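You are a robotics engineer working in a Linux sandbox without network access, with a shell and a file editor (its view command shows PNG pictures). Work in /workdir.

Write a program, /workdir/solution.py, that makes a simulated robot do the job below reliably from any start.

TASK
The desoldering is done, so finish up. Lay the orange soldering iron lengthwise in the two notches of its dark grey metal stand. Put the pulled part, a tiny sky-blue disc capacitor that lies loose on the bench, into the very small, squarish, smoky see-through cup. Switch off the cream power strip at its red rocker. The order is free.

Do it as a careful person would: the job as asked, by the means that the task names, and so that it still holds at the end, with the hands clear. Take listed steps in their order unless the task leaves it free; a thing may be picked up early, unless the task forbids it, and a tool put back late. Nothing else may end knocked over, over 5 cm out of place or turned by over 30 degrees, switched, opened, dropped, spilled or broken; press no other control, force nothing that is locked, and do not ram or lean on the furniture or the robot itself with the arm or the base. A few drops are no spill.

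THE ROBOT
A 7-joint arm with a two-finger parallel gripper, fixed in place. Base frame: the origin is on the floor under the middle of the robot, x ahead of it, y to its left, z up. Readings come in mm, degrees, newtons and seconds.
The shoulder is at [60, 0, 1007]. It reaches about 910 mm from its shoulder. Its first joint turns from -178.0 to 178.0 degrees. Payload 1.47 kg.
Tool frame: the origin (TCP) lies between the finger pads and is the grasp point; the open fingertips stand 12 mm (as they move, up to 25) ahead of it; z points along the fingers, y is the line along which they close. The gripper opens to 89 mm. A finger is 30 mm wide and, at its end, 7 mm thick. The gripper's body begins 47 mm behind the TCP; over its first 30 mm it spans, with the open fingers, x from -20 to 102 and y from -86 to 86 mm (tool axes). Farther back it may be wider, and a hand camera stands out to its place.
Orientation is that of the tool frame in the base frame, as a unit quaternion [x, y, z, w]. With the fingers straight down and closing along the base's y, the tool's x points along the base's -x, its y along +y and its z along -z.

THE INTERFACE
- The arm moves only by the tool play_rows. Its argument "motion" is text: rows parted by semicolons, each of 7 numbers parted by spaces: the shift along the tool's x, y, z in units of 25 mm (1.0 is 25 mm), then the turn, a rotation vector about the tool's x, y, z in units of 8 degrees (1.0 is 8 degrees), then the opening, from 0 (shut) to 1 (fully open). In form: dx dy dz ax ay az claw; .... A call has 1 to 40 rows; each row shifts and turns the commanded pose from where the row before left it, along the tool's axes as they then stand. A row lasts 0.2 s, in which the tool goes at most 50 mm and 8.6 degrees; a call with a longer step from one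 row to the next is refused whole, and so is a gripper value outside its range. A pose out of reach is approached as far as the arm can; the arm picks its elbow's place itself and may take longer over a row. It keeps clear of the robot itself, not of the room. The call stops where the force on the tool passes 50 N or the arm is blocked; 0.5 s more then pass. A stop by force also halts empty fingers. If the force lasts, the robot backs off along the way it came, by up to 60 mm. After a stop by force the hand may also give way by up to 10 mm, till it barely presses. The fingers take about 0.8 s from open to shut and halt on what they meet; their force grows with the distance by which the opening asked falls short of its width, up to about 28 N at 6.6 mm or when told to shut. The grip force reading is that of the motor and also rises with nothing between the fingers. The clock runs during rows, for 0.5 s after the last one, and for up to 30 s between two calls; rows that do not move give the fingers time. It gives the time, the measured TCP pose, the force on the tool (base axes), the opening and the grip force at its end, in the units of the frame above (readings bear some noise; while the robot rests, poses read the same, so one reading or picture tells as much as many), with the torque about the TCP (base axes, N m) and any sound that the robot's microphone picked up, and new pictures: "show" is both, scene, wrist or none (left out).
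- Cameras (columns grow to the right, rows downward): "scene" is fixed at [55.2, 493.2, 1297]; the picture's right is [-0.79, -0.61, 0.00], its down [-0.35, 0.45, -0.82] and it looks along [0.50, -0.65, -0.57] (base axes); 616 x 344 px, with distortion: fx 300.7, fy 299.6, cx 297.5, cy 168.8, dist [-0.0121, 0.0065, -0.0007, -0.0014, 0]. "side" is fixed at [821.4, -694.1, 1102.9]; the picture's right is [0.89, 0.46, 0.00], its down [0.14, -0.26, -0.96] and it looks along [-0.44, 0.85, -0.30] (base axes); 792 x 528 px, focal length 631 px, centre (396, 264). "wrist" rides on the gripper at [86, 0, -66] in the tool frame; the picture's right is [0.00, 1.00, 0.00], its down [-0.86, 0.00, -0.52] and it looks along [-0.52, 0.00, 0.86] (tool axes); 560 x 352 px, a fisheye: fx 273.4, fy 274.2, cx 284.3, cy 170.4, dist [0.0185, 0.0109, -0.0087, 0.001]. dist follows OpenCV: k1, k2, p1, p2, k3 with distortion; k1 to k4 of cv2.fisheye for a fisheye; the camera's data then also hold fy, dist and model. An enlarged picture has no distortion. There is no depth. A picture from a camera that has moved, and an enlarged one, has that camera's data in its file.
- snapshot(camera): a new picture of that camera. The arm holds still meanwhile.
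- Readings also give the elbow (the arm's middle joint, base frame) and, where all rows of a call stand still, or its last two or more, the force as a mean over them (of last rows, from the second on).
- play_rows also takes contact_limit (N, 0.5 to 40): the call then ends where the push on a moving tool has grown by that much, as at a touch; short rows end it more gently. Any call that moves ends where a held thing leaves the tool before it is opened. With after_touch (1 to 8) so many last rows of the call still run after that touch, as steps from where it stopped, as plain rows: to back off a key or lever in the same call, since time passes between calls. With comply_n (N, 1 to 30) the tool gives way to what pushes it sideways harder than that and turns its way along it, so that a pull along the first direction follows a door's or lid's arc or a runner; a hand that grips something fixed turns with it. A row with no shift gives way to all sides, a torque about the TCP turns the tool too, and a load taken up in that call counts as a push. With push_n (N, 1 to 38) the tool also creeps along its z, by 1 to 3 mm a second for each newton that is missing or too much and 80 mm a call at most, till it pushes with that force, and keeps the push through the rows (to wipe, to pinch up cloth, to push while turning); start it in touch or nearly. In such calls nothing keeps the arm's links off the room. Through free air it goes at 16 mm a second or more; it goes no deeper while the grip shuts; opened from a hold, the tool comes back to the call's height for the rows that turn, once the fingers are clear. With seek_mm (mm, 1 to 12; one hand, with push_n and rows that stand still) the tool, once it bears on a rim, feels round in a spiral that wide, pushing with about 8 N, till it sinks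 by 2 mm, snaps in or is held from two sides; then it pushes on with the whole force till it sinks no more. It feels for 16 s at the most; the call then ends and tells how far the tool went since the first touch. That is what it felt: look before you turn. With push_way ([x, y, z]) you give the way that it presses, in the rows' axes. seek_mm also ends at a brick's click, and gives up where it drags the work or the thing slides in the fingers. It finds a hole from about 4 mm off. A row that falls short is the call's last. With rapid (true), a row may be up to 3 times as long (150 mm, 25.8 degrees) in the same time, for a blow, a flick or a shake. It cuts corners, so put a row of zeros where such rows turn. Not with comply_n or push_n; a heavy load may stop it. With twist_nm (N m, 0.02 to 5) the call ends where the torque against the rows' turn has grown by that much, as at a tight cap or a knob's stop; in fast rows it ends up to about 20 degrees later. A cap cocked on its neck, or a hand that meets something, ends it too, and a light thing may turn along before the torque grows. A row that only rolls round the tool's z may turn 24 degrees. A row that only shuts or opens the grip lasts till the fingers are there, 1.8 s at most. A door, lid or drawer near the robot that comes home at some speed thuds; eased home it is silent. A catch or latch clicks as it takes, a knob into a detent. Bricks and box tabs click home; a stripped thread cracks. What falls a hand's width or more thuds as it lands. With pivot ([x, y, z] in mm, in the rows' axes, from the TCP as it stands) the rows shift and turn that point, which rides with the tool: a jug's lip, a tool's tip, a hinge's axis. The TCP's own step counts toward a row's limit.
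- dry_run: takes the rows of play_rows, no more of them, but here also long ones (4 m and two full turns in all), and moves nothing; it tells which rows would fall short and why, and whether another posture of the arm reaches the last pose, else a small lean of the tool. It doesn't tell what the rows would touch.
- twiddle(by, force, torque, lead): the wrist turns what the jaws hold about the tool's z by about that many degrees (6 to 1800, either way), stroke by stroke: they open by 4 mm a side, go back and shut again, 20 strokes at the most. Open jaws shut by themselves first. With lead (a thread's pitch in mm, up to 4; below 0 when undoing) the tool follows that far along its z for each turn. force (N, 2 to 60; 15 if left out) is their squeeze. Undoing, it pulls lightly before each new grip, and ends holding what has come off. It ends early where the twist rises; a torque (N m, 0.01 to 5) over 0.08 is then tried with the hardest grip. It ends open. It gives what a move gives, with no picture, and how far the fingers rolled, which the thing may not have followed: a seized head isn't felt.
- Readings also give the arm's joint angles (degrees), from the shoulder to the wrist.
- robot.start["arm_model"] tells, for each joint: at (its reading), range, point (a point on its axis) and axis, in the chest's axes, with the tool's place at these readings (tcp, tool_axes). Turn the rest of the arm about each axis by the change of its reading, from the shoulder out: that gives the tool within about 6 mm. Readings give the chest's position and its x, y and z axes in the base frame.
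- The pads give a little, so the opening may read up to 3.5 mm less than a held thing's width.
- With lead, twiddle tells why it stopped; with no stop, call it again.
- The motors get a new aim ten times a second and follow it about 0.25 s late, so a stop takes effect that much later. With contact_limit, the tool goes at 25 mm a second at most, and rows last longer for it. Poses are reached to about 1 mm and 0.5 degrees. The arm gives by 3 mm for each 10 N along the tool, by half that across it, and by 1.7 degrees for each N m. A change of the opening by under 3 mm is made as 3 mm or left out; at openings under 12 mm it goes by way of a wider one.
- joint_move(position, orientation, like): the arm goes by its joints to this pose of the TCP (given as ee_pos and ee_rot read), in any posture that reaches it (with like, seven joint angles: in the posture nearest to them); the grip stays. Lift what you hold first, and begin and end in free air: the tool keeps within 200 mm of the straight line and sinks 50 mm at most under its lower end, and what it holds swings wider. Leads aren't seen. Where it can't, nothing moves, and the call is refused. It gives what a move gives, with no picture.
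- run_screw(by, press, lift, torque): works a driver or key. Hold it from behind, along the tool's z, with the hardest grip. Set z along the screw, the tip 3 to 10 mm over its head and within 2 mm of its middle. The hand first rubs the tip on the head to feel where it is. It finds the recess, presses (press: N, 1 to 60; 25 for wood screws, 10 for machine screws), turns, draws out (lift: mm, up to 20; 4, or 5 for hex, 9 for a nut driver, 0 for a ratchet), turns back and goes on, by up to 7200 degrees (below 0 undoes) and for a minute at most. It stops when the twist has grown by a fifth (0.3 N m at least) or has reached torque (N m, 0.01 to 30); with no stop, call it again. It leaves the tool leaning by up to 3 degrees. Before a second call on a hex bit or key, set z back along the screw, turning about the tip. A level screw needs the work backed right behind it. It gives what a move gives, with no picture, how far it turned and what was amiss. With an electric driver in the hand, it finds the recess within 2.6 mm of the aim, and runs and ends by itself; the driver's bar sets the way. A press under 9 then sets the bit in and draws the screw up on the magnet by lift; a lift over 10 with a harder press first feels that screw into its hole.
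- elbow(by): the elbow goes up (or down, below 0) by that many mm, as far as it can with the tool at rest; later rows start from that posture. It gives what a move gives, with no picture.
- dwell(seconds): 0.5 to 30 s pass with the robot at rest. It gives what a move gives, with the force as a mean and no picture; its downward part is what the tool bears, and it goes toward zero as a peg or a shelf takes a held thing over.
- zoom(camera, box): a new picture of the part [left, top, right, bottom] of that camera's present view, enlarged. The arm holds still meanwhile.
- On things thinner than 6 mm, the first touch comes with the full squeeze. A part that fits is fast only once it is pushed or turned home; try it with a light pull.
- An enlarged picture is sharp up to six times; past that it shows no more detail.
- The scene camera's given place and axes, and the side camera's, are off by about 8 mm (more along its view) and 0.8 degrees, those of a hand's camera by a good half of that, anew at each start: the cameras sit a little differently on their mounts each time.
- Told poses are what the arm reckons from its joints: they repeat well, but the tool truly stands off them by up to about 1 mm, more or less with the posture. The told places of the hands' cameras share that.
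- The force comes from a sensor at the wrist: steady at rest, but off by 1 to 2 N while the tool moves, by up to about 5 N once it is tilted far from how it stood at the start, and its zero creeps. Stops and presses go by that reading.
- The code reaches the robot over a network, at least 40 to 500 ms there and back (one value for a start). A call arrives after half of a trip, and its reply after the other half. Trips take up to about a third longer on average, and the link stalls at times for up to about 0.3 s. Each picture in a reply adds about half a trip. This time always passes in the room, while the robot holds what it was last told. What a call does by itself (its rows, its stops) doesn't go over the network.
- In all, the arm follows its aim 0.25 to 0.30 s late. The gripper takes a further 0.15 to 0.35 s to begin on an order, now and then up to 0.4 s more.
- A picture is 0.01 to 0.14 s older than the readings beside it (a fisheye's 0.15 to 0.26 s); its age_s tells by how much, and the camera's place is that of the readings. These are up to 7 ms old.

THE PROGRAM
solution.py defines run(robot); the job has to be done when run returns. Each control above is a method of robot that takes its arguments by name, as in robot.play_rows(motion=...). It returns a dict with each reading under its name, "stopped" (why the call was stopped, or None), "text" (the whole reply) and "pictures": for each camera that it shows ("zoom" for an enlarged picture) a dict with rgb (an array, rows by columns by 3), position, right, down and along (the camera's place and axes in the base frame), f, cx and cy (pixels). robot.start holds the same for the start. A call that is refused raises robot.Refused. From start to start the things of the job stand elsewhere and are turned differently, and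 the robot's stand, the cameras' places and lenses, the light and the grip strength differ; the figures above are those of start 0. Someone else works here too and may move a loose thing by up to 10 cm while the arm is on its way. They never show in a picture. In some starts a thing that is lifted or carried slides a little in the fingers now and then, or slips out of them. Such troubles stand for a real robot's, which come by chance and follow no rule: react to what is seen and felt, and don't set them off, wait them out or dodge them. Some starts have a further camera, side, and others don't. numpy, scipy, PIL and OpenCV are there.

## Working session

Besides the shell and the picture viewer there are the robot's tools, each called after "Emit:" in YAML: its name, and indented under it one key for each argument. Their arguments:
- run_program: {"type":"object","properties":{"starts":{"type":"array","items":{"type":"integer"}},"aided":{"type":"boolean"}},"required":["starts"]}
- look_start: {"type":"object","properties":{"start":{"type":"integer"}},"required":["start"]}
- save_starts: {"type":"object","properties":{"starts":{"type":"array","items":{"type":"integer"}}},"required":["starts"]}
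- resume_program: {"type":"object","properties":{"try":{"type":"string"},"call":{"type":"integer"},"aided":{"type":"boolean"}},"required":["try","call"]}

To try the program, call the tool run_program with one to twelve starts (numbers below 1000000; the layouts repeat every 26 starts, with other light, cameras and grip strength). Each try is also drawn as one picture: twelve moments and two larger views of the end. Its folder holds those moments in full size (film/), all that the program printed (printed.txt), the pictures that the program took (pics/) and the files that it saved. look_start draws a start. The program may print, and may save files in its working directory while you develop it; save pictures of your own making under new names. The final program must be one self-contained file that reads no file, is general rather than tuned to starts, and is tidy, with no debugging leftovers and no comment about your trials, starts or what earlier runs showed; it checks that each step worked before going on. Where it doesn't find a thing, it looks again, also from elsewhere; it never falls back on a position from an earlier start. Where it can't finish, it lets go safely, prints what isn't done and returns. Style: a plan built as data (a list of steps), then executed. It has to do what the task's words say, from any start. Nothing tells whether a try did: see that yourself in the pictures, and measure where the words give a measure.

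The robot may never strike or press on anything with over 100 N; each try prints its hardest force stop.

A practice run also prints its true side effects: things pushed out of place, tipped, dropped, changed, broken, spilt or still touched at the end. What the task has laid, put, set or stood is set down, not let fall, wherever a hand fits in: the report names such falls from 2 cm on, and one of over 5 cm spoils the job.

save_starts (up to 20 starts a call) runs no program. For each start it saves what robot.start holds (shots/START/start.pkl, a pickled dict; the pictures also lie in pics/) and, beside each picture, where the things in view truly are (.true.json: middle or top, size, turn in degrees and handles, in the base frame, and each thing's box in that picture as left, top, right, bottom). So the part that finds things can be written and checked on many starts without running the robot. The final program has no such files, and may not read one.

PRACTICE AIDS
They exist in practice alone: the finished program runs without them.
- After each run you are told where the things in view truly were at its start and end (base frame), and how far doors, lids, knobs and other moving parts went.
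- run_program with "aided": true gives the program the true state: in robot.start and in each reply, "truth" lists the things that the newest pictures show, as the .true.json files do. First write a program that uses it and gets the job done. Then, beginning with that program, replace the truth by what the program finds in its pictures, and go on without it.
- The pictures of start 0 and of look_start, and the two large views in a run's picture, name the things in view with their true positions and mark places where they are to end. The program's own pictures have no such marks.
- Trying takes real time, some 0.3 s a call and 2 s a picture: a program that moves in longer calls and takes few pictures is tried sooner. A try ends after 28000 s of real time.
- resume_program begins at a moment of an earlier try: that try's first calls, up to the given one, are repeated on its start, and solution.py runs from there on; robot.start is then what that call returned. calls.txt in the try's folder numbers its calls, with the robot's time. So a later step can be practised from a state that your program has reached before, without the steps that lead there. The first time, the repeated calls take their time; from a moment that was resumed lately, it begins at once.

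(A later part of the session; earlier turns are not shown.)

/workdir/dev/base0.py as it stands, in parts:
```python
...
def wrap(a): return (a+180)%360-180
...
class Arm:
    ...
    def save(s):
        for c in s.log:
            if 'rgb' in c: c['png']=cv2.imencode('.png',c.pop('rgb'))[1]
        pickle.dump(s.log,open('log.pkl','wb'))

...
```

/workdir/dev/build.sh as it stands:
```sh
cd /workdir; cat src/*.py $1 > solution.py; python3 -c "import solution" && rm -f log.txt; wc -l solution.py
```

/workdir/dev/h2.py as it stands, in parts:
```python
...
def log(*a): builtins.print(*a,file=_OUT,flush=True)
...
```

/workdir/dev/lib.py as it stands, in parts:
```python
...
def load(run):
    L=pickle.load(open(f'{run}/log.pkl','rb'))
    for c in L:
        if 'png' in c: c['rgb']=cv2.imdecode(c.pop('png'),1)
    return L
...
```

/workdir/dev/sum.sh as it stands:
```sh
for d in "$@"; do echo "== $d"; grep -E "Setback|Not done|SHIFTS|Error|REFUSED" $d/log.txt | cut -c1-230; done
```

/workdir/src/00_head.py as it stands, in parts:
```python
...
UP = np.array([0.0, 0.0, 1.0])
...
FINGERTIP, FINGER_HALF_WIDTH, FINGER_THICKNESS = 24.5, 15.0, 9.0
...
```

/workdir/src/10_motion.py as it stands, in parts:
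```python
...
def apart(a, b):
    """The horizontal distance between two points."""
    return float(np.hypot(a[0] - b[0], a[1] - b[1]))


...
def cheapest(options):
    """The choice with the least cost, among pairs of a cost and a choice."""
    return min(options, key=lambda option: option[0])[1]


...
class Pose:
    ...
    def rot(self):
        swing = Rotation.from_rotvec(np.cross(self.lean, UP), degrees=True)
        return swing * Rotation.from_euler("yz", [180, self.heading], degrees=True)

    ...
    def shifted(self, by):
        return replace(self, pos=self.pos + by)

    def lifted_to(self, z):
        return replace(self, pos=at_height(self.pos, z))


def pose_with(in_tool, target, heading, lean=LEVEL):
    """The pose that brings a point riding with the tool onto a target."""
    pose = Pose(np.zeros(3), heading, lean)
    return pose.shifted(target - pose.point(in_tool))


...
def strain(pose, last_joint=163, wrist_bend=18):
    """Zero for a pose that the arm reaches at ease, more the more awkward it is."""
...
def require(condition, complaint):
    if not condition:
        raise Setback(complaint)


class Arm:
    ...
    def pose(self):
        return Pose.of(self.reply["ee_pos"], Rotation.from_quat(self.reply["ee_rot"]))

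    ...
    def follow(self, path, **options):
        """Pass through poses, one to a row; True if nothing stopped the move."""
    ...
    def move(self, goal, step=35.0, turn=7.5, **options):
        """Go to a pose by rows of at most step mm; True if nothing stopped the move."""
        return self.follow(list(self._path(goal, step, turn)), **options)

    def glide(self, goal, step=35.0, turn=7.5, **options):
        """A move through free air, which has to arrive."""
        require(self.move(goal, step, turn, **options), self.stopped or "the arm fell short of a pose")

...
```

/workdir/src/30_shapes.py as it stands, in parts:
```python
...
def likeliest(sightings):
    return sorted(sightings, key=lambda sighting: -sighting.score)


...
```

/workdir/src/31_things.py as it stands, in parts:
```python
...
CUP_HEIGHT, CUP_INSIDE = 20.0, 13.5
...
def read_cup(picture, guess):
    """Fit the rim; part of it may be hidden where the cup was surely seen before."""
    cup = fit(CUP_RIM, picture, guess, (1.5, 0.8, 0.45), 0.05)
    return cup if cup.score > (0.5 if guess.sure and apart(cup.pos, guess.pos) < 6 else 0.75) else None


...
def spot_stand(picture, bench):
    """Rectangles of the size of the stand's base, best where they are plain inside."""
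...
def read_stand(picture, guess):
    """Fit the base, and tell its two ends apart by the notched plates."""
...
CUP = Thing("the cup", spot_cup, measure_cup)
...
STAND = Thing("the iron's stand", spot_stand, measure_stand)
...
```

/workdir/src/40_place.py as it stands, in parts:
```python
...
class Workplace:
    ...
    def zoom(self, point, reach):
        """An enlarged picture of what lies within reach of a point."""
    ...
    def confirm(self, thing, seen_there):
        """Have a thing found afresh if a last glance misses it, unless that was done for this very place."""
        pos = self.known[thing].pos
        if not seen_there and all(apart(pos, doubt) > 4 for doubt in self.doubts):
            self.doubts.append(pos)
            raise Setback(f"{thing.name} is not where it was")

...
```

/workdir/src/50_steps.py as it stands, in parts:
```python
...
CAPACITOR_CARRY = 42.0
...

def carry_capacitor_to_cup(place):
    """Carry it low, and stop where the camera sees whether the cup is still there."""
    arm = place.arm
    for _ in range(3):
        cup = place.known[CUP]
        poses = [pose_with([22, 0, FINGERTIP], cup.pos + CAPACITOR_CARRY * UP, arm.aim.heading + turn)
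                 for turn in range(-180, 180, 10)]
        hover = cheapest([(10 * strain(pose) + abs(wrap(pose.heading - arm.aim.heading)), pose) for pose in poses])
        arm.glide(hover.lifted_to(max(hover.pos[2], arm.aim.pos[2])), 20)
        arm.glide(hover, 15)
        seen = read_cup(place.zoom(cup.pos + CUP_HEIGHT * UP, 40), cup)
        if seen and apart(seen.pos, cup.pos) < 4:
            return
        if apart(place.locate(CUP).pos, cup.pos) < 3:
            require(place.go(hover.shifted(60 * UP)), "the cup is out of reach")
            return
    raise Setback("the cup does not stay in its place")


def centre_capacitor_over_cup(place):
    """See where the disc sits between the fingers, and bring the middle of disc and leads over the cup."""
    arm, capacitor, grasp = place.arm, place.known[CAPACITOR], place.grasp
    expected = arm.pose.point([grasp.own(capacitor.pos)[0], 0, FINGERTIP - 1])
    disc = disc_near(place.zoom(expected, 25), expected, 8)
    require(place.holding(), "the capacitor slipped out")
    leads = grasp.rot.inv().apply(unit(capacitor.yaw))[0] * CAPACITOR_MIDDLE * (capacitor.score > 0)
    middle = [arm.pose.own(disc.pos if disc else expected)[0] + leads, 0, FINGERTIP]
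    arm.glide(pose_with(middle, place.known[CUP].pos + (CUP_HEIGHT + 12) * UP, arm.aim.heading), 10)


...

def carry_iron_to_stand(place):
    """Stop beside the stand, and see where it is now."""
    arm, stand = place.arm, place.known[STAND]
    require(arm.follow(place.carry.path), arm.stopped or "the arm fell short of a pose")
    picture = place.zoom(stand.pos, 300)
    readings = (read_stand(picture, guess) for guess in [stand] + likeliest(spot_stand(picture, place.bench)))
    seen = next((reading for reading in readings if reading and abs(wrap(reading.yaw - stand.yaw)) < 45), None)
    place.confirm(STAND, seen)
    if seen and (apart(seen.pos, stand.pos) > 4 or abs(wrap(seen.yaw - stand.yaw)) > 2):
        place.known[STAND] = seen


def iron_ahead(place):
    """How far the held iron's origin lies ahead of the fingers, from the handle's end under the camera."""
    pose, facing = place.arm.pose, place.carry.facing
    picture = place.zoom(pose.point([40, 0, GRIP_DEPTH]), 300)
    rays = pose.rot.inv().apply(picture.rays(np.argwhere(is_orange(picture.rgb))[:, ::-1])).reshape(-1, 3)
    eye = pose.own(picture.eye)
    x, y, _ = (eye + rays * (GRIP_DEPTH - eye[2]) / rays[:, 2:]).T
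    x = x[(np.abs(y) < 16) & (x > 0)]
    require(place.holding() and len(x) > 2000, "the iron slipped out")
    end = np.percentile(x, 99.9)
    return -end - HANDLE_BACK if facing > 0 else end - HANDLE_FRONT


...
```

View /tmp/show.png

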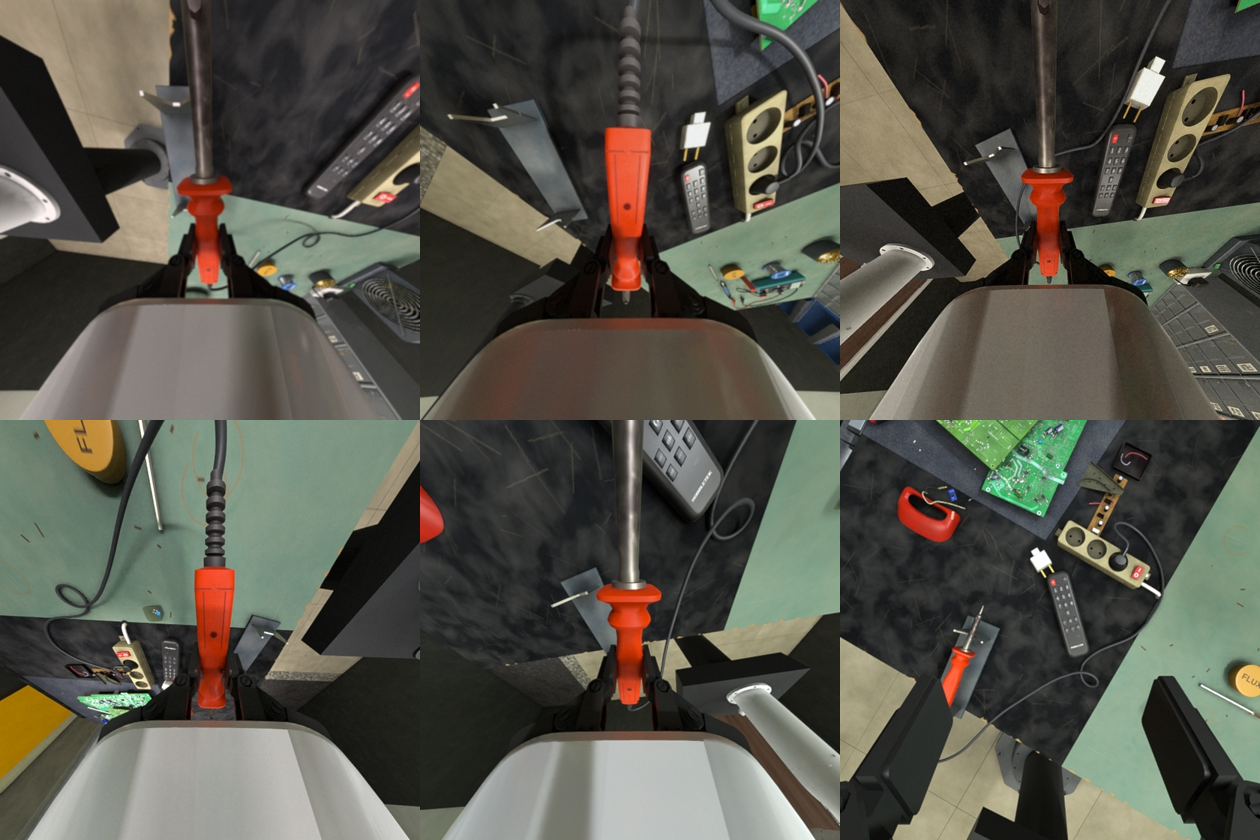

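```bash
cd /workdir; python3 - <<'E'
def sub(f,a,b):
    s=open(f).read(); assert s.count(a)==1,(f,a,s.count(a)); open(f,'w').write(s.replace(a,b))
def block(f,a,b,new):
    s=open(f).read(); i=s.index(a); j=s.index(b,i); open(f,'w').write(s[:i]+new+s[j:])
f='src/50_steps.py'
block(f,"def carry_capacitor_to_cup","def centre_capacitor_over_cup",'''def carry_capacitor_to_cup(place):
    """Carry it low, and stop where the camera sees whether the cup is still there."""
    arm, cup = place.arm, place.known[CUP]
    poses = [pose_with([22, 0, FINGERTIP], cup.pos + CAPACITOR_CARRY * UP, arm.aim.heading + turn)
             for turn in range(-180, 180, 10)]
    hover = cheapest([(10 * strain(pose) + abs(wrap(pose.heading - arm.aim.heading)), pose) for pose in poses])
    arm.glide(hover.lifted_to(max(hover.pos[2], arm.aim.pos[2])), 20)
    arm.glide(hover, 15)
    seen = read_cup(place.zoom(cup.pos + CUP_HEIGHT * UP, 40), cup)
    place.confirm(CUP, seen and apart(seen.pos, cup.pos) < 4)


''')
block(f,"def carry_iron_to_stand","def iron_ahead",'''def glance_at_stand(place):
    """The stand as it shows beside the held iron, or None."""
    stand = place.known[STAND]
    picture = place.zoom(stand.pos, 300)
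    readings = (read_stand(picture, guess) for guess in [stand] + likeliest(spot_stand(picture, place.bench)))
    return next((seen for seen in readings if seen and abs(wrap(seen.yaw - stand.yaw)) < 45), None)


def carry_iron_to_stand(place):
    """Stop beside the stand and see where it is now, if need be from farther off."""
    arm, stand = place.arm, place.known[STAND]
    require(arm.follow(place.carry.path), arm.stopped or "the arm fell short of a pose")
    seen = glance_at_stand(place)
    if not seen:
        arm.move(arm.aim.shifted(place.carry.beside + arm.aim.rot.apply([40, 0, -60])), 12)
        seen = glance_at_stand(place)
    place.confirm(STAND, seen)
    if seen and (apart(seen.pos, stand.pos) > 4 or abs(wrap(seen.yaw - stand.yaw)) > 2):
        place.known[STAND] = seen


''')
E
sh dev/build.sh dev/h2.py
```

```text
1488 solution.py
```

Emit:
run_program:
  starts: [26,32,35,41]
  aided: true

```text
start 26: the program ran to its end; ended at 612 s after 423 calls; force stops 0; side effects: none; picture: runs/029_start26/film.png
truly, at the start (base frame, mm): orange soldering iron middle [625.0, 304.0, 736.0], turned -96.0 degrees; iron rest top [398.0, 84.0, 752.0], turned 6.0 degrees; sky blue disc capacitor middle [647.0, -67.0, 722.0], turned -96.0 degrees; small clear cup middle [485.0, -269.0, 730.0], turned -52.0 degrees; red strip switch middle [772.0, 90.0, 751.0], turned to 12.0 degrees (shut -12.0, open 12.0); steel parts dish middle [432.0, -501.0, 741.0], turned -96.0 degrees; blackened glass fuse middle [441.0, -512.0, 737.0], turned -66.0 degrees
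truly, at the end (base frame, mm): orange soldering iron middle [397.0, 85.0, 768.0], turned -84.0 degrees; iron rest top [398.0, 84.0, 752.0], turned 6.0 degrees; sky blue disc capacitor middle [485.0, -260.0, 732.0], turned 13.0 degrees; small clear cup middle [485.0, -269.0, 730.0], turned -52.0 degrees; red strip switch middle [771.0, 90.0, 751.0], turned to -12.0 degrees (shut -12.0, open 12.0); black remote control middle [678.0, 153.0, 729.0], turned -14.0 degrees; soldering iron rest middle [396.0, 96.0, 753.0], turned 6.0 degrees; soldering iron cord middle [727.0, 5.0, 734.0]; black iron plug middle [782.0, 132.0, 743.0], turned -96.0 degrees
truly, parts that move: red strip switch turns from -12 (shut) to 12 (open) degrees: 12 at the start, -12 to 12 on the way, -12 at the end; solder sucker release button slides from 0 (shut) to 3 (open) mm: -0 at the start, -0 to -0 on the way, -0 at the end; solder sucker plunger slides from 0 (shut) to 36 (open) mm: -0 at the start, -0 to -0 on the way, -0 at the end; multimeter dial turns from 0 (shut) to 180 (open) degrees: 0 at the start, 0 to 0 on the way, 0 at the end
Setback while trying to put the capacitor into the cup: stopped in row 3: the held thing left the tool; the commanded pose is now the measured one
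Setback while trying to put the capacitor into the cup: stopped in row 3: the held thing left the tool; the commanded pose is now the measured one
Setback while trying to lay the iron in its stand: stopped in row 8: the held thing left the tool; the commanded pose is now the measured one
Setback while trying to lay the iron in its stand: stopped in row 6: the held thing left the tool; the commanded pose is now the measured one
Setback while trying to lay the iron in its stand: stopped in row 5: the held thing left the tool; the commanded pose is now the measured one
Setback while trying to lay the iron in its stand: stopped in row 5: the held thing left the tool; the commanded pose is now the measured one
The capacitor is in the cup, the strip is off and the iron lies in its stand.

start 32: the program ran to its end; ended at 467 s after 309 calls; force stops 0; side effects: none; picture: runs/029_start32/film.png
truly, at the start (base frame, mm): orange soldering iron middle [418.0, 375.0, 737.0], turned -177.0 degrees; iron rest top [452.0, 152.0, 752.0], turned 13.0 degrees; sky blue disc capacitor middle [639.0, -57.0, 722.0], turned -87.0 degrees; small clear cup middle [471.0, -16.0, 730.0], turned -28.0 degrees; red strip switch middle [738.0, 118.0, 751.0], turned to 12.0 degrees (shut -12.0, open 12.0); soldering iron rest middle [449.0, 164.0, 753.0], turned 13.0 degrees
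truly, at the end (base frame, mm): orange soldering iron middle [453.0, 150.0, 768.0], turned -77.0 degrees; iron rest top [452.0, 152.0, 752.0], turned 13.0 degrees; sky blue disc capacitor middle [464.0, -17.0, 728.0], turned -55.0 degrees; small clear cup middle [468.0, -17.0, 731.0], turned -28.0 degrees; red strip switch middle [736.0, 118.0, 751.0], turned to -12.0 degrees (shut -12.0, open 12.0); soldering iron cord middle [623.0, 207.0, 739.0]; black remote control middle [634.0, 164.0, 729.0], turned -5.0 degrees; soldering iron rest middle [449.0, 164.0, 753.0], turned 13.0 degrees; black iron plug middle [740.0, 160.0, 743.0], turned -87.0 degrees; cut-off white plug middle [661.0, 282.0, 727.0], turned -110.0 degrees
truly, parts that move: red strip switch turns from -12 (shut) to 12 (open) degrees: 12 at the start, -12 to 12 on the way, -12 at the end; solder sucker release button slides from 0 (shut) to 3 (open) mm: -0 at the start, -0 to -0 on the way, -0 at the end; multimeter dial turns from 0 (shut) to 180 (open) degrees: 0 at the start, 0 to 0 on the way, 0 at the end; solder sucker plunger slides from 0 (shut) to 36 (open) mm: -0 at the start, -0 to -0 on the way, -0 at the end
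Setback while trying to put the capacitor into the cup: the cup is not where it was
The capacitor is in the cup, the strip is off and the iron lies in its stand.

start 35: the program ran to its end; ended at 647 s after 383 calls; force stops 0; side effects: none; picture: runs/029_start35/film.png
truly, at the start (base frame, mm): orange soldering iron middle [430.0, 539.0, 736.0], turned 5.0 degrees; iron rest top [344.0, 215.0, 752.0], turned -12.0 degrees; sky blue disc capacitor middle [548.0, 59.0, 722.0], turned -91.0 degrees; small clear cup middle [567.0, 123.0, 730.0], turned -82.0 degrees; red strip switch middle [659.0, 227.0, 751.0], turned to 12.0 degrees (shut -12.0, open 12.0); small flux brush middle [533.0, -75.0, 724.0], turned -89.0 degrees; flux tin lid middle [587.0, -75.0, 739.0], turned -91.0 degrees; tin of flux paste middle [587.0, -75.0, 730.0], turned -91.0 degrees; soldering iron rest middle [346.0, 227.0, 753.0], turned -12.0 degrees; black remote control middle [559.0, 280.0, 729.0], turned -9.0 degrees; block battery middle [626.0, -186.0, 744.0], turned -81.0 degrees
truly, at the end (base frame, mm): orange soldering iron middle [344.0, 215.0, 768.0], turned -102.0 degrees; iron rest top [344.0, 215.0, 752.0], turned -12.0 degrees; sky blue disc capacitor middle [567.0, 123.0, 726.0], turned -103.0 degrees; small clear cup middle [567.0, 123.0, 730.0], turned -82.0 degrees; red strip switch middle [658.0, 227.0, 751.0], turned to -12.0 degrees (shut -12.0, open 12.0); black remote control middle [559.0, 280.0, 729.0], turned -9.0 degrees; soldering iron rest middle [346.0, 226.0, 753.0], turned -12.0 degrees; black iron plug middle [664.0, 269.0, 743.0], turned -91.0 degrees; soldering iron cord middle [617.0, 135.0, 729.0]; cut-off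 white plug middle [588.0, 400.0, 727.0], turned -119.0 degrees
truly, parts that move: red strip switch turns from -12 (shut) to 12 (open) degrees: 12 at the start, -12 to 12 on the way, -12 at the end; solder sucker plunger slides from 0 (shut) to 36 (open) mm: -0 at the start, -0 to -0 on the way, -0 at the end; solder sucker release button slides from 0 (shut) to 3 (open) mm: -0 at the start, -0 to -0 on the way, -0 at the end; multimeter dial turns from 0 (shut) to 180 (open) degrees: 0 at the start, 0 to 0 on the way, 0 at the end
Setback while trying to put the capacitor into the cup: the cup is not where it was
Setback while trying to lay the iron in its stand: the iron's stand is not where it was
Setback while trying to lay the iron in its stand: stopped in row 5: the held thing left the tool; the commanded pose is now the measured one
The capacitor is in the cup, the strip is off and the iron lies in its stand.

start 41: the program ran to its end; ended at 532 s after 308 calls; force stops 0; side effects: none; picture: runs/029_start41/film.png
truly, at the start (base frame, mm): orange soldering iron middle [568.0, 504.0, 736.0], turned -89.0 degrees; iron rest top [439.0, 474.0, 752.0], turned 68.0 degrees; sky blue disc capacitor middle [634.0, 138.0, 722.0], turned -89.0 degrees; small clear cup middle [437.0, 82.0, 730.0], turned 141.0 degrees; red strip switch middle [740.0, 308.0, 751.0], turned to 12.0 degrees (shut -12.0, open 12.0); small flux brush middle [623.0, 3.0, 724.0], turned -87.0 degrees; flux tin lid middle [676.0, 5.0, 739.0], turned -89.0 degrees; tin of flux paste middle [676.0, 5.0, 730.0], turned -89.0 degrees; black remote control middle [638.0, 359.0, 729.0], turned -7.0 degrees
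truly, at the end (base frame, mm): orange soldering iron middle [440.0, 476.0, 768.0], turned -22.0 degrees; iron rest top [440.0, 475.0, 752.0], turned 68.0 degrees; sky blue disc capacitor middle [434.0, 83.0, 726.0], turned 106.0 degrees; small clear cup middle [437.0, 82.0, 730.0], turned 141.0 degrees; red strip switch middle [738.0, 308.0, 751.0], turned to -12.0 degrees (shut -12.0, open 12.0); black remote control middle [638.0, 359.0, 729.0], turned -7.0 degrees; black iron plug middle [744.0, 351.0, 743.0], turned -89.0 degrees; cut-off white plug middle [665.0, 480.0, 727.0], turned -117.0 degrees; soldering iron rest middle [429.0, 479.0, 753.0], turned 68.0 degrees
truly, parts that move: red strip switch turns from -12 (shut) to 12 (open) degrees: 12 at the start, -12 to 12 on the way, -12 at the end; solder sucker plunger slides from 0 (shut) to 36 (open) mm: -0 at the start, -0 to -0 on the way, -0 at the end; solder sucker release button slides from 0 (shut) to 3 (open) mm: -0 at the start, -0 to -0 on the way, -0 at the end; multimeter dial turns from 0 (shut) to 180 (open) degrees: 0 at the start, 0 to 0 on the way, 0 at the end
Setback while trying to put the capacitor into the cup: the cup is not where it was
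The capacitor is in the cup, the strip is off and the iron lies in its stand.
```

```bash
cd /workdir; sh dev/sum.sh runs/029_* | grep -E "==|SHIFTS"; cd dev; python3 - <<'E'
import pickle,cv2,numpy as np
from PIL import Image
W=Image.new('RGB',(1280,640))
for k,s in enumerate((26,32)):
    L=pickle.load(open(f'/workdir/runs/029_start{s}/log.pkl','rb'))
    C=[c for c in L if c['tag']=='capacitor_is_in_cup']; D=[c for c in L if c['tag'].startswith('centre_cap')]
    for j,c in enumerate([D[-1],C[-3],C[-1],L[-1]]):
        W.paste(Image.fromarray(cv2.imdecode(c['png'],1)).resize((320,320)),(j*320,k*320))
W.save('/tmp/show.png')
E
```

```text
== runs/029_start26
SHIFTS [] cap [0. 9. 2.] iron [1.  0.2 0. ] 0.0 tilt 3 cuptilt 0 sw -12.0 pics 88 calls 423 t 612.3 cpu 26
== runs/029_start32
SHIFTS [('plug', 6, 5)] cap [-4.  0. -3.] iron [-2.5 -0.7  0. ] 0.0 tilt 12 cuptilt 2 sw -12.0 pics 67 calls 309 t 466.5 cpu 20
== runs/029_start35
SHIFTS [] cap [ 0.  0. -4.] iron [ 0.8 -0.3  0. ] 0.0 tilt 3 cuptilt 0 sw -12.0 pics 81 calls 383 t 646.6 cpu 26
== runs/029_start41
SHIFTS [] cap [-3.  1. -4.] iron [ 0.7 -1.3  0. ] 0.0 tilt 3 cuptilt 0 sw -12.0 pics 66 calls 308 t 530.9 cpu 19
```

View /tmp/show.png

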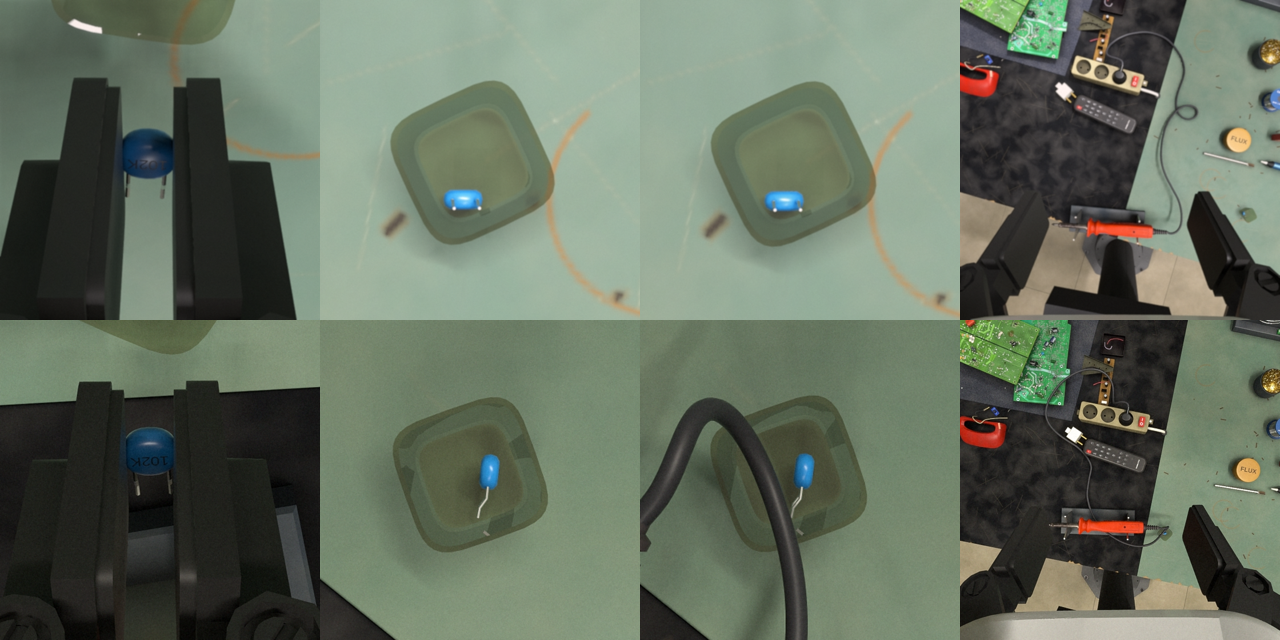

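```bash
cd /workdir && ls -la . src dev && wc -l src/*.py && cat dev/build.sh && cat src/00_head.py src/10_motion.py src/20_camera.py
```

```text
.:
total 100
drwxr-xr-x   8 agent agent  4096 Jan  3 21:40 .
drwxr-xr-x  22 root  root   4096 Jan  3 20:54 ..
drwxr-xr-x   2 agent agent  4096 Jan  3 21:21 dev
drwxr-xr-x   2 agent agent  4096 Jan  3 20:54 pics
drwxr-xr-x 114 agent agent  4096 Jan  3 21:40 runs
drwxr-xr-x  42 agent agent  4096 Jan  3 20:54 shots
-rw-r--r--   1 agent agent 67029 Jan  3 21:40 solution.py
drwxr-xr-x   2 agent agent  4096 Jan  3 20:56 src
drwxr-xr-x   3 agent agent  4096 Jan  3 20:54 start0

dev:
total 23800
drwxr-xr-x 2 agent agent    4096 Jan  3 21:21 .
drwxr-xr-x 8 agent agent    4096 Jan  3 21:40 ..
-rw-r--r-- 1 agent agent     453 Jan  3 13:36 P.py
-rw-r--r-- 1 agent agent    6243 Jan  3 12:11 aided.py
-rw-r--r-- 1 agent agent    7368 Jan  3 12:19 aided2.py
-rw-r--r-- 1 agent agent    4905 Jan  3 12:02 ba.py
-rw-r--r-- 1 agent agent    3925 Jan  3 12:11 base0.py
-rw-r--r-- 1 agent agent     109 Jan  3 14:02 build.sh
-rw-r--r-- 1 agent agent 1587833 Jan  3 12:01 cup.png
-rw-r--r-- 1 agent agent     248 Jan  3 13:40 e1.py
-rw-r--r-- 1 agent agent    1442 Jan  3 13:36 e_cal.py
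-rw-r--r-- 1 agent agent    1445 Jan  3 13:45 e_cap.py
-rw-r--r-- 1 agent agent     683 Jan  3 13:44 e_cup.py
-rw-r--r-- 1 agent agent     894 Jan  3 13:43 e_cup0.py
-rw-r--r-- 1 agent agent    1530 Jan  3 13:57 e_held.py
-rw-r--r-- 1 agent agent    1039 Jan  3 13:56 e_ir.py
-rw-r--r-- 1 agent agent     991 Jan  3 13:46 e_ir0.py
-rw-r--r-- 1 agent agent     659 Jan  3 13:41 e_stand.py
-rw-r--r-- 1 agent agent    1088 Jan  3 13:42 e_stand2.py
-rw-r--r-- 1 agent agent    1388 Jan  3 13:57 e_stand3.py
-rw-r--r-- 1 agent agent    1429 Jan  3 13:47 e_sw.py
-rw-r--r-- 1 agent agent    1061 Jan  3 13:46 e_sw0.py
-rw-r--r-- 1 agent agent 2423076 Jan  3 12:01 fingers.png
-rw-r--r-- 1 agent agent    5469 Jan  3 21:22 h2.py
-rw-r--r-- 1 agent agent    5074 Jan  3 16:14 harness.py
-rw-r--r-- 1 agent agent 1952181 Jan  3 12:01 iron.png
-rw-r--r-- 1 agent agent    1313 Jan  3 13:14 lay.py
-rw-r--r-- 1 agent agent  159426 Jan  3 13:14 layouts.pkl
-rw-r--r-- 1 agent agent     310 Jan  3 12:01 lib.py
-rw-r--r-- 1 agent agent 2767831 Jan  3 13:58 m.png
-rw-r--r-- 1 agent agent 3489244 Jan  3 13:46 m2.png
-rw-r--r-- 1 agent agent     455 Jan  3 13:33 mkdata.py
-rw-r--r-- 1 agent agent     868 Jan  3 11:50 mont.py
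-rw-r--r-- 1 agent agent    5320 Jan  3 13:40 old_camera_sift.py
-rw-r--r-- 1 agent agent 2948243 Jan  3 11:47 scene0.png
-rw-r--r-- 1 agent agent 2930579 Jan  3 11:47 scene1.png
-rw-r--r-- 1 agent agent 2606889 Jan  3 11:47 scene2.png
-rw-r--r-- 1 agent agent     559 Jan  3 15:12 show.py
-rw-r--r-- 1 agent agent     395 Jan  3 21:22 stale.py
-rw-r--r-- 1 agent agent 3265615 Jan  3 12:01 stand.png
-rw-r--r-- 1 agent agent     111 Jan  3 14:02 sum.sh
-rw-r--r-- 1 agent agent     896 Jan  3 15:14 t1.py
-rw-r--r-- 1 agent agent     858 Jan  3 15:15 t2.py
-rw-r--r-- 1 agent agent     407 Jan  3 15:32 t3.py
-rw-r--r-- 1 agent agent     660 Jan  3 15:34 t4.py
-rw-r--r-- 1 agent agent     754 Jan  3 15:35 t5.py
-rw-r--r-- 1 agent agent     670 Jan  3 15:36 t6.py
-rw-r--r-- 1 agent agent    5284 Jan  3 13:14 t_cord.py
-rw-r--r-- 1 agent agent    5750 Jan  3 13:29 t_cord2.py
-rw-r--r-- 1 agent agent    1459 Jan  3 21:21 t_dir.py
-rw-r--r-- 1 agent agent    1187 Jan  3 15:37 t_plan.py
-rw-r--r-- 1 agent agent    1115 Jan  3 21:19 t_rock2.py
-rw-r--r-- 1 agent agent     598 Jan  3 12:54 t_slip.py
-rw-r--r-- 1 agent agent     645 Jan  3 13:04 t_sw.py
-rw-r--r-- 1 agent agent     360 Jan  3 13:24 v1.py
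-rw-r--r-- 1 agent agent     335 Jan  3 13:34 v2.py
-rw-r--r-- 1 agent agent     931 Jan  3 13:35 v3.py

src:
total 84
drwxr-xr-x 2 agent agent  4096 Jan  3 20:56 .
drwxr-xr-x 8 agent agent  4096 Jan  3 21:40 ..
-rw-r--r-- 1 agent agent  1161 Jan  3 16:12 00_head.py
-rw-r--r-- 1 agent agent 10033 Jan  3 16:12 10_motion.py
-rw-r--r-- 1 agent agent  4804 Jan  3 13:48 20_camera.py
-rw-r--r-- 1 agent agent  7222 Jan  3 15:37 30_shapes.py
-rw-r--r-- 1 agent agent 10745 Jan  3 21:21 31_things.py
-rw-r--r-- 1 agent agent  7832 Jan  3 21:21 40_place.py
-rw-r--r-- 1 agent agent 17601 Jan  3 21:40 50_steps.py
-rw-r--r-- 1 agent agent  2162 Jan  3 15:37 60_plan.py
   33 src/00_head.py
  260 src/10_motion.py
  108 src/20_camera.py
  172 src/30_shapes.py
  223 src/31_things.py
  172 src/40_place.py
  373 src/50_steps.py
   51 src/60_plan.py
 1392 total
cd /workdir; cat src/*.py $1 > solution.py; python3 -c "import solution" && rm -f log.txt; wc -l solution.py
"""Finish up after desoldering: the pulled capacitor goes into the small cup, the
power strip is switched off, and the soldering iron is laid in its stand.

Everything is found in pictures of the hand camera. Lengths are in mm, angles in
degrees and forces in newtons. The job itself is the list PLAN at the end.
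"""
from copy import copy
from dataclasses import dataclass, field, replace
from functools import cached_property
from itertools import product
from typing import Callable

import cv2
import numpy as np
from scipy.optimize import least_squares, minimize
from scipy.spatial.transform import Rotation

UP = np.array([0.0, 0.0, 1.0])
LEVEL = np.zeros(3)

# The arm and its hand.
SHOULDER = np.array([60.0, 0.0, 1007.0])
UPPER_ARM, UPPER_ARM_BEND = 297.7, 10.2
FOREARM, FOREARM_BEND = 351.2, 12.75
WRIST_BACK, WRIST_ASIDE = 247.0, 76.0
STRETCH, REACH = UPPER_ARM + FOREARM - 12, 820.0
PEDESTAL_POLE = np.array([-100.0, 180.0])
FULL_OPENING = 89.0
FINGERTIP, FINGER_HALF_WIDTH, FINGER_THICKNESS = 24.5, 15.0, 9.0
CAMERA_IN_TOOL = np.array([86.5, 0.0, -65.0])
CAMERA_TILT = 31.2
CAMERA_AXES = Rotation.from_euler("zy", [90, -CAMERA_TILT], degrees=True)

# ---------------------------------------------------------------- geometry

def wrap(angle):
    return (angle + 180.0) % 360.0 - 180.0


def unit(angle):
    """The horizontal unit vector at this angle from the base's x."""
    return np.array([np.cos(np.radians(angle)), np.sin(np.radians(angle)), 0.0])


def bearing(vector):
    return float(np.degrees(np.arctan2(vector[1], vector[0])))


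def normed(vector):
    return vector / np.linalg.norm(vector, axis=-1, keepdims=True)


def at_height(point, z):
    return np.array([point[0], point[1], z], float)


def apart(a, b):
    """The horizontal distance between two points."""
    return float(np.hypot(a[0] - b[0], a[1] - b[1]))


def azimuth(point):
    return bearing(point - SHOULDER)


def cheapest(options):
    """The choice with the least cost, among pairs of a cost and a choice."""
    return min(options, key=lambda option: option[0])[1]


def angle_about(axis, a, b):
    return float(np.degrees(np.arctan2(np.cross(a, b) @ axis, a @ b)))


@dataclass
class Pose:
    """A tool pose: fingers down with the camera looking toward heading, then
    swung by lean (a horizontal vector in degrees, where the fingers point)."""
    pos: np.ndarray
    heading: float
    lean: np.ndarray = field(default_factory=LEVEL.copy)

    @classmethod
    def of(cls, pos, rot):
        z = rot.apply(UP)
        size = np.hypot(z[0], z[1])
        lean = at_height(z, 0) / max(size, 1e-9) * np.degrees(np.arctan2(size, -z[2]))
        upright = Rotation.from_rotvec(np.cross(UP, lean), degrees=True) * rot
        return cls(np.array(pos, float), bearing(upright.apply([-1, 0, 0])), lean)

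    @property
    def rot(self):
        swing = Rotation.from_rotvec(np.cross(self.lean, UP), degrees=True)
        return swing * Rotation.from_euler("yz", [180, self.heading], degrees=True)

    def point(self, in_tool):
        return self.pos + self.rot.apply(in_tool)

    def own(self, point):
        return self.rot.inv().apply(point - self.pos)

    def shifted(self, by):
        return replace(self, pos=self.pos + by)

    def lifted_to(self, z):
        return replace(self, pos=at_height(self.pos, z))


def pose_with(in_tool, target, heading, lean=LEVEL):
    """The pose that brings a point riding with the tool onto a target."""
    pose = Pose(np.zeros(3), heading, lean)
    return pose.shifted(target - pose.point(in_tool))


def posture(pose):
    """Elbow-up joint angles for a pose, and the place of the wrist."""
    y, z = pose.rot.apply([[0, 1, 0], [0, 0, 1]])
    forearm = unit(azimuth(pose.pos))
    for _ in range(5):
        wrist = pose.pos - WRIST_BACK * z - WRIST_ASIDE * normed(forearm - (forearm @ z) * z)
        j1, out, rise = azimuth(wrist), apart(wrist, SHOULDER), wrist[2] - SHOULDER[2]
        span = np.hypot(out, rise)
        cosines = [(span ** 2 + a * a - b * b) / (2 * span * a)
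                   for a, b in ((UPPER_ARM, FOREARM), (FOREARM, UPPER_ARM))]
        above, below = np.degrees(np.arccos(np.clip(cosines, -1, 1)))
        slope = np.degrees(np.arctan2(out, rise))
        j2, pitch = slope - above - UPPER_ARM_BEND, slope + below + FOREARM_BEND
        forearm = unit(j1) * np.sin(np.radians(pitch)) + UP * np.cos(np.radians(pitch))
    hinge = normed(np.cross(forearm, z))
    joints = [j1, j2, 0.0, pitch - j2, angle_about(forearm, unit(j1 + 90), hinge),
              angle_about(hinge, forearm, z), angle_about(z, -hinge, y)]
    return [float(j) for j in joints], wrist


def strain(pose, last_joint=163, wrist_bend=18):
    """Zero for a pose that the arm reaches at ease, more the more awkward it is."""
    joints, wrist = posture(pose)
    span = np.linalg.norm(wrist - SHOULDER)
    excess = [span - STRETCH, 250 - span, 170 - apart(wrist, PEDESTAL_POLE),
              abs(joints[4]) - 75, wrist_bend - joints[5], abs(joints[6]) - last_joint]
    return float(np.sum(np.maximum(excess, 0)))


def ceiling(pose):
    """The height up to which the arm can lift a pose."""
    wrist = posture(pose)[1]
    rise = np.sqrt(max(0, (STRETCH - 10) ** 2 - apart(wrist, SHOULDER) ** 2))
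    return pose.pos[2] + SHOULDER[2] + rise - wrist[2]


def roll_between(start, goal, joint7):
    """The change of heading that keeps the last joint inside its range."""
    def nominal(pose):
        return wrap(180 + azimuth(pose.pos) - pose.heading)
    if abs(wrap(nominal(goal) - nominal(start))) < 15:
        return wrap(goal.heading - start.heading)
    first = joint7 + wrap(nominal(start) - joint7)
    last = posture(goal)[0][6]
    last += wrap(nominal(goal) - last)
    return azimuth(goal.pos) - azimuth(start.pos) - (last - first)


def viewpoint(target, distance, slant=LEVEL, turn=0.0, aside=0.0, lowest=0.0):
    """An easy pose from which the hand camera looks down on a target. The view is
    swung by slant, turned round itself by about turn, and misses the target by aside."""
    swing = Rotation.from_rotvec(np.cross(slant, UP), degrees=True)
    in_tool = CAMERA_IN_TOOL + CAMERA_AXES.apply([aside, 0, distance])
    options = []
    for offset in range(-180, 180, 15):
        heading = azimuth(target) + 180 + offset
        tilted = Pose.of(LEVEL, swing * Pose(LEVEL, heading, -CAMERA_TILT * unit(heading)).rot)
        pose = pose_with(in_tool, target, tilted.heading, tilted.lean)
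        options.append((10 * (strain(pose, wrist_bend=28) + max(0, lowest - pose.pos[2])) + abs(offset - turn), pose))
    return cheapest(options)


# --------------------------------------------------------------------- arm

class Setback(Exception):
    """A step went wrong in a way that a fresh attempt may mend."""


def require(condition, complaint):
    if not condition:
        raise Setback(complaint)


class Arm:
    """Moves the tool, and keeps track of the pose that was last commanded."""

    def __init__(self, robot):
        self.robot = robot
        self.reply = robot.start
        self.aim = self.pose
        self.claw = 1.0

    @property
    def pose(self):
        return Pose.of(self.reply["ee_pos"], Rotation.from_quat(self.reply["ee_rot"]))

    @property
    def joints(self):
        return self.reply["joint angles"]

    @property
    def width(self):
        return self.reply["grip_width"]

    @property
    def force(self):
        return np.array(self.reply["force"], float)

    @property
    def stopped(self):
        return self.reply["stopped"]

    def _path(self, goal, step, turn):
        """Poses from the aim to a goal, on an arc round the shoulder."""
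        start = self.aim
        roll = roll_between(start, goal, self.joints[6])
        a, b = (np.array([azimuth(p.pos), apart(p.pos, SHOULDER), p.pos[2]]) for p in (start, goal))
        length = np.linalg.norm((b - a) * [np.radians(max(a[1], b[1])), 1, 1])
        swing = abs(roll) + np.linalg.norm(goal.lean - start.lean)
        rows = int(np.ceil(max(length / step, swing / turn, 1)))
        for share in np.arange(1, rows + 1) / rows:
            angle, radius, z = a + (b - a) * share
            yield Pose(at_height(SHOULDER + radius * unit(angle), z), start.heading + roll * share,
                       start.lean + (goal.lean - start.lean) * share)

    def _row(self, a, b):
        shift = a.rot.inv().apply(b.pos - a.pos) / 25.0
        turn = (a.rot.inv() * b.rot).as_rotvec(degrees=True) / 8.0
        return " ".join("%.5f" % v for v in (*shift, *turn, self.claw))

    def follow(self, path, **options):
        """Pass through poses, one to a row; True if nothing stopped the move."""
        for first in range(0, len(path), 40):
            part = [self.aim] + path[first:first + 40]
            motion = ";".join(self._row(a, b) for a, b in zip(part, part[1:]))
            self.reply = self.robot.play_rows(motion=motion, **options)
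            self.aim = part[-1]
            off = np.linalg.norm(self.pose.pos - self.aim.pos)
            if self.stopped or off > 4 + np.linalg.norm(self.force):
                self.aim = self.pose
                return False
        return True

    def move(self, goal, step=35.0, turn=7.5, **options):
        """Go to a pose by rows of at most step mm; True if nothing stopped the move."""
        return self.follow(list(self._path(goal, step, turn)), **options)

    def glide(self, goal, step=35.0, turn=7.5, **options):
        """A move through free air, which has to arrive."""
        require(self.move(goal, step, turn, **options), self.stopped or "the arm fell short of a pose")

    def settle(self, goal):
        """Trim away what the tool stands off a goal."""
        for _ in range(2):
            miss = goal.pos - self.pose.pos
            if np.linalg.norm(miss) > 0.8:
                self.glide(self.aim.shifted(miss))

    def rise(self, z, step=25.0):
        if self.aim.pos[2] < z - 1:
            self.move(self.aim.lifted_to(z), step)

    def travel(self, goal, safe_z):
        """Bring the hand to a pose, high up and in an easy posture; False if it is out of reach."""
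        self.rise(safe_z)
        above = goal.lifted_to(max(goal.pos[2], safe_z))
        try:
            self.reply = self.robot.joint_move(position=above.pos.tolist(),
                                               orientation=above.rot.as_quat().tolist(),
                                               like=posture(above)[0])
            self.aim = self.pose
        except self.robot.Refused:
            self.move(above)
        require(not self.stopped, self.stopped)
        arrived = np.linalg.norm(self.pose.pos - goal.pos) < 3 or self.move(goal)
        require(not self.stopped, self.stopped)
        return arrived

    def pause(self):
        """Let the arm come to rest."""
        self.reply = self.robot.dwell(seconds=0.6)

    def grip(self, width):
        """Open or shut the fingers to this many mm, with the arm at rest."""
        self.claw = float(np.clip(width / FULL_OPENING, 0, 1))
        self.reply = self.robot.play_rows(motion=self._row(self.aim, self.aim))
        if self.stopped:
            self.aim = self.pose


# ------------------------------------------------------------------ camera

def blurred(image, sigma):
    return cv2.GaussianBlur(image, (0, 0), sigma)


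def sampled(image, pixels):
    """An image's values at an array of pixel positions."""
    grid = np.asarray(pixels, np.float32).reshape(len(pixels), -1, 2)
    values = cv2.remap(image, grid, None, cv2.INTER_LINEAR, borderMode=cv2.BORDER_REPLICATE)
    return values.reshape(np.shape(pixels)[:-1] + image.shape[2:])


class Picture:
    """An enlarged picture of the hand camera; mount corrects the camera's told
    place (mm) and axes (degrees), along and about its right, down and along."""

    def __init__(self, data, mount=np.zeros(6)):
        self.data = data
        told = np.array([data["right"], data["down"], data["along"]], float).T
        self.eye = np.array(data["position"], float) + told @ mount[:3]
        self.axes = told @ Rotation.from_rotvec(mount[3:], degrees=True).as_matrix()
        self.focal = float(data["f"])
        self.middle = np.array([data["cx"], data["cy"]], float) - 0.5

    @cached_property
    def rgb(self):
        return np.ascontiguousarray(self.data["rgb"], np.float32)

    def repainted(self, rgb):
        other = copy(self)
        other.rgb = rgb
        return other

    def project(self, points):
        local = (points - self.eye) @ self.axes
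        return self.middle + self.focal * local[..., :2] / np.maximum(local[..., 2:], 1.0)

    def rays(self, pixels):
        flat = (np.asarray(pixels, float) - self.middle) / self.focal
        return normed(np.concatenate([flat, np.ones_like(flat[..., :1])], -1) @ self.axes.T)

    def on_level(self, pixels, z):
        """Where the rays through pixels meet the level z."""
        rays = self.rays(pixels)
        return self.eye + rays * (z - self.eye[2]) / np.minimum(rays[..., 2:], -0.05)

    def grain(self, point):
        """The size of a pixel at a point, in mm."""
        return float((point - self.eye) @ self.axes[:, 2]) / self.focal

    def shows(self, points):
        """Which points lie inside the picture."""
        pixels = self.project(points)
        return np.all((pixels > 2) & (pixels < np.array(self.rgb.shape[1::-1]) - 3), -1)

    def shows_freely(self, points):
        """Which points lie inside the picture and not behind the open hand."""
        aside, down = np.moveaxis((self.project(points) - self.middle) / self.focal, -1, 0)
        return self.shows(points) & (down < np.where(np.abs(aside) < 0.28, 0.8, 0.17))

    def chart(self, places):
        """The picture redrawn on a grid of places."""
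        middle = places[len(places) // 2, places.shape[1] // 2]
        cell = np.linalg.norm(places[0, 1] - places[0, 0])
        return sampled(blurred(self.rgb, max(0.5, 0.4 * cell / self.grain(middle))), self.project(places))

    def footprint(self, z, cell):
        """A grid of places that covers what the picture shows of the level z."""
        width, height = self.rgb.shape[1::-1]
        centre, edge = self.on_level([[width / 2, height / 2], [0, 0]], z)
        return grid(centre, min(apart(centre, edge), 520), cell)


def grid(centre, reach, cell):
    """Places on the level of centre, with x by column and y by row."""
    ticks = np.arange(-reach, reach + cell / 2, cell)
    return centre + np.dstack([*np.meshgrid(ticks, ticks), np.zeros((len(ticks),) * 2)])


def bench_level(pictures):
    """The height at which overlapping pictures show the same pattern."""
    def agreement(z):
        total = 0.0
        for pair in zip(pictures, pictures[1:]):
            places = grid(at_height((pair[0].eye + pair[1].eye) / 2, z), 300, 5.0)
            shared = pair[0].shows_freely(places) & pair[1].shows_freely(places)
            a, b = (np.log(picture.chart(places) + 20) for picture in pair)
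            a, b = (np.tanh(10 * (blurred(c, 1) - blurred(c, 3)))[shared] for c in (a, b))
            total += np.sum(a * b) / np.sqrt((np.sum(a * a) + 50) * (np.sum(b * b) + 50))
        return total
    return float(max(SHOULDER[2] - np.arange(100, 500, 5), key=agreement))


def calibrate(pictures, pixels, guess):
    """The mount and the landmark's place that fit its pixels in pictures from
    several sides, and by how many mm each picture still misses it."""
    def misses(values):
        mounted = [Picture(picture.data, values[:6]) for picture in pictures]
        return np.array([(p.project(values[6:]) - pixel) * p.grain(guess) for p, pixel in zip(mounted, pixels)])

    def misfit(values):
        return np.concatenate([misses(values).ravel() / 0.5, values[:3] / 4, values[3:6] / 0.4])

    values = least_squares(misfit, np.concatenate([np.zeros(6), guess]), loss="soft_l1", f_scale=2).x
    return values[:6], values[6:], np.linalg.norm(misses(values), axis=1)
```

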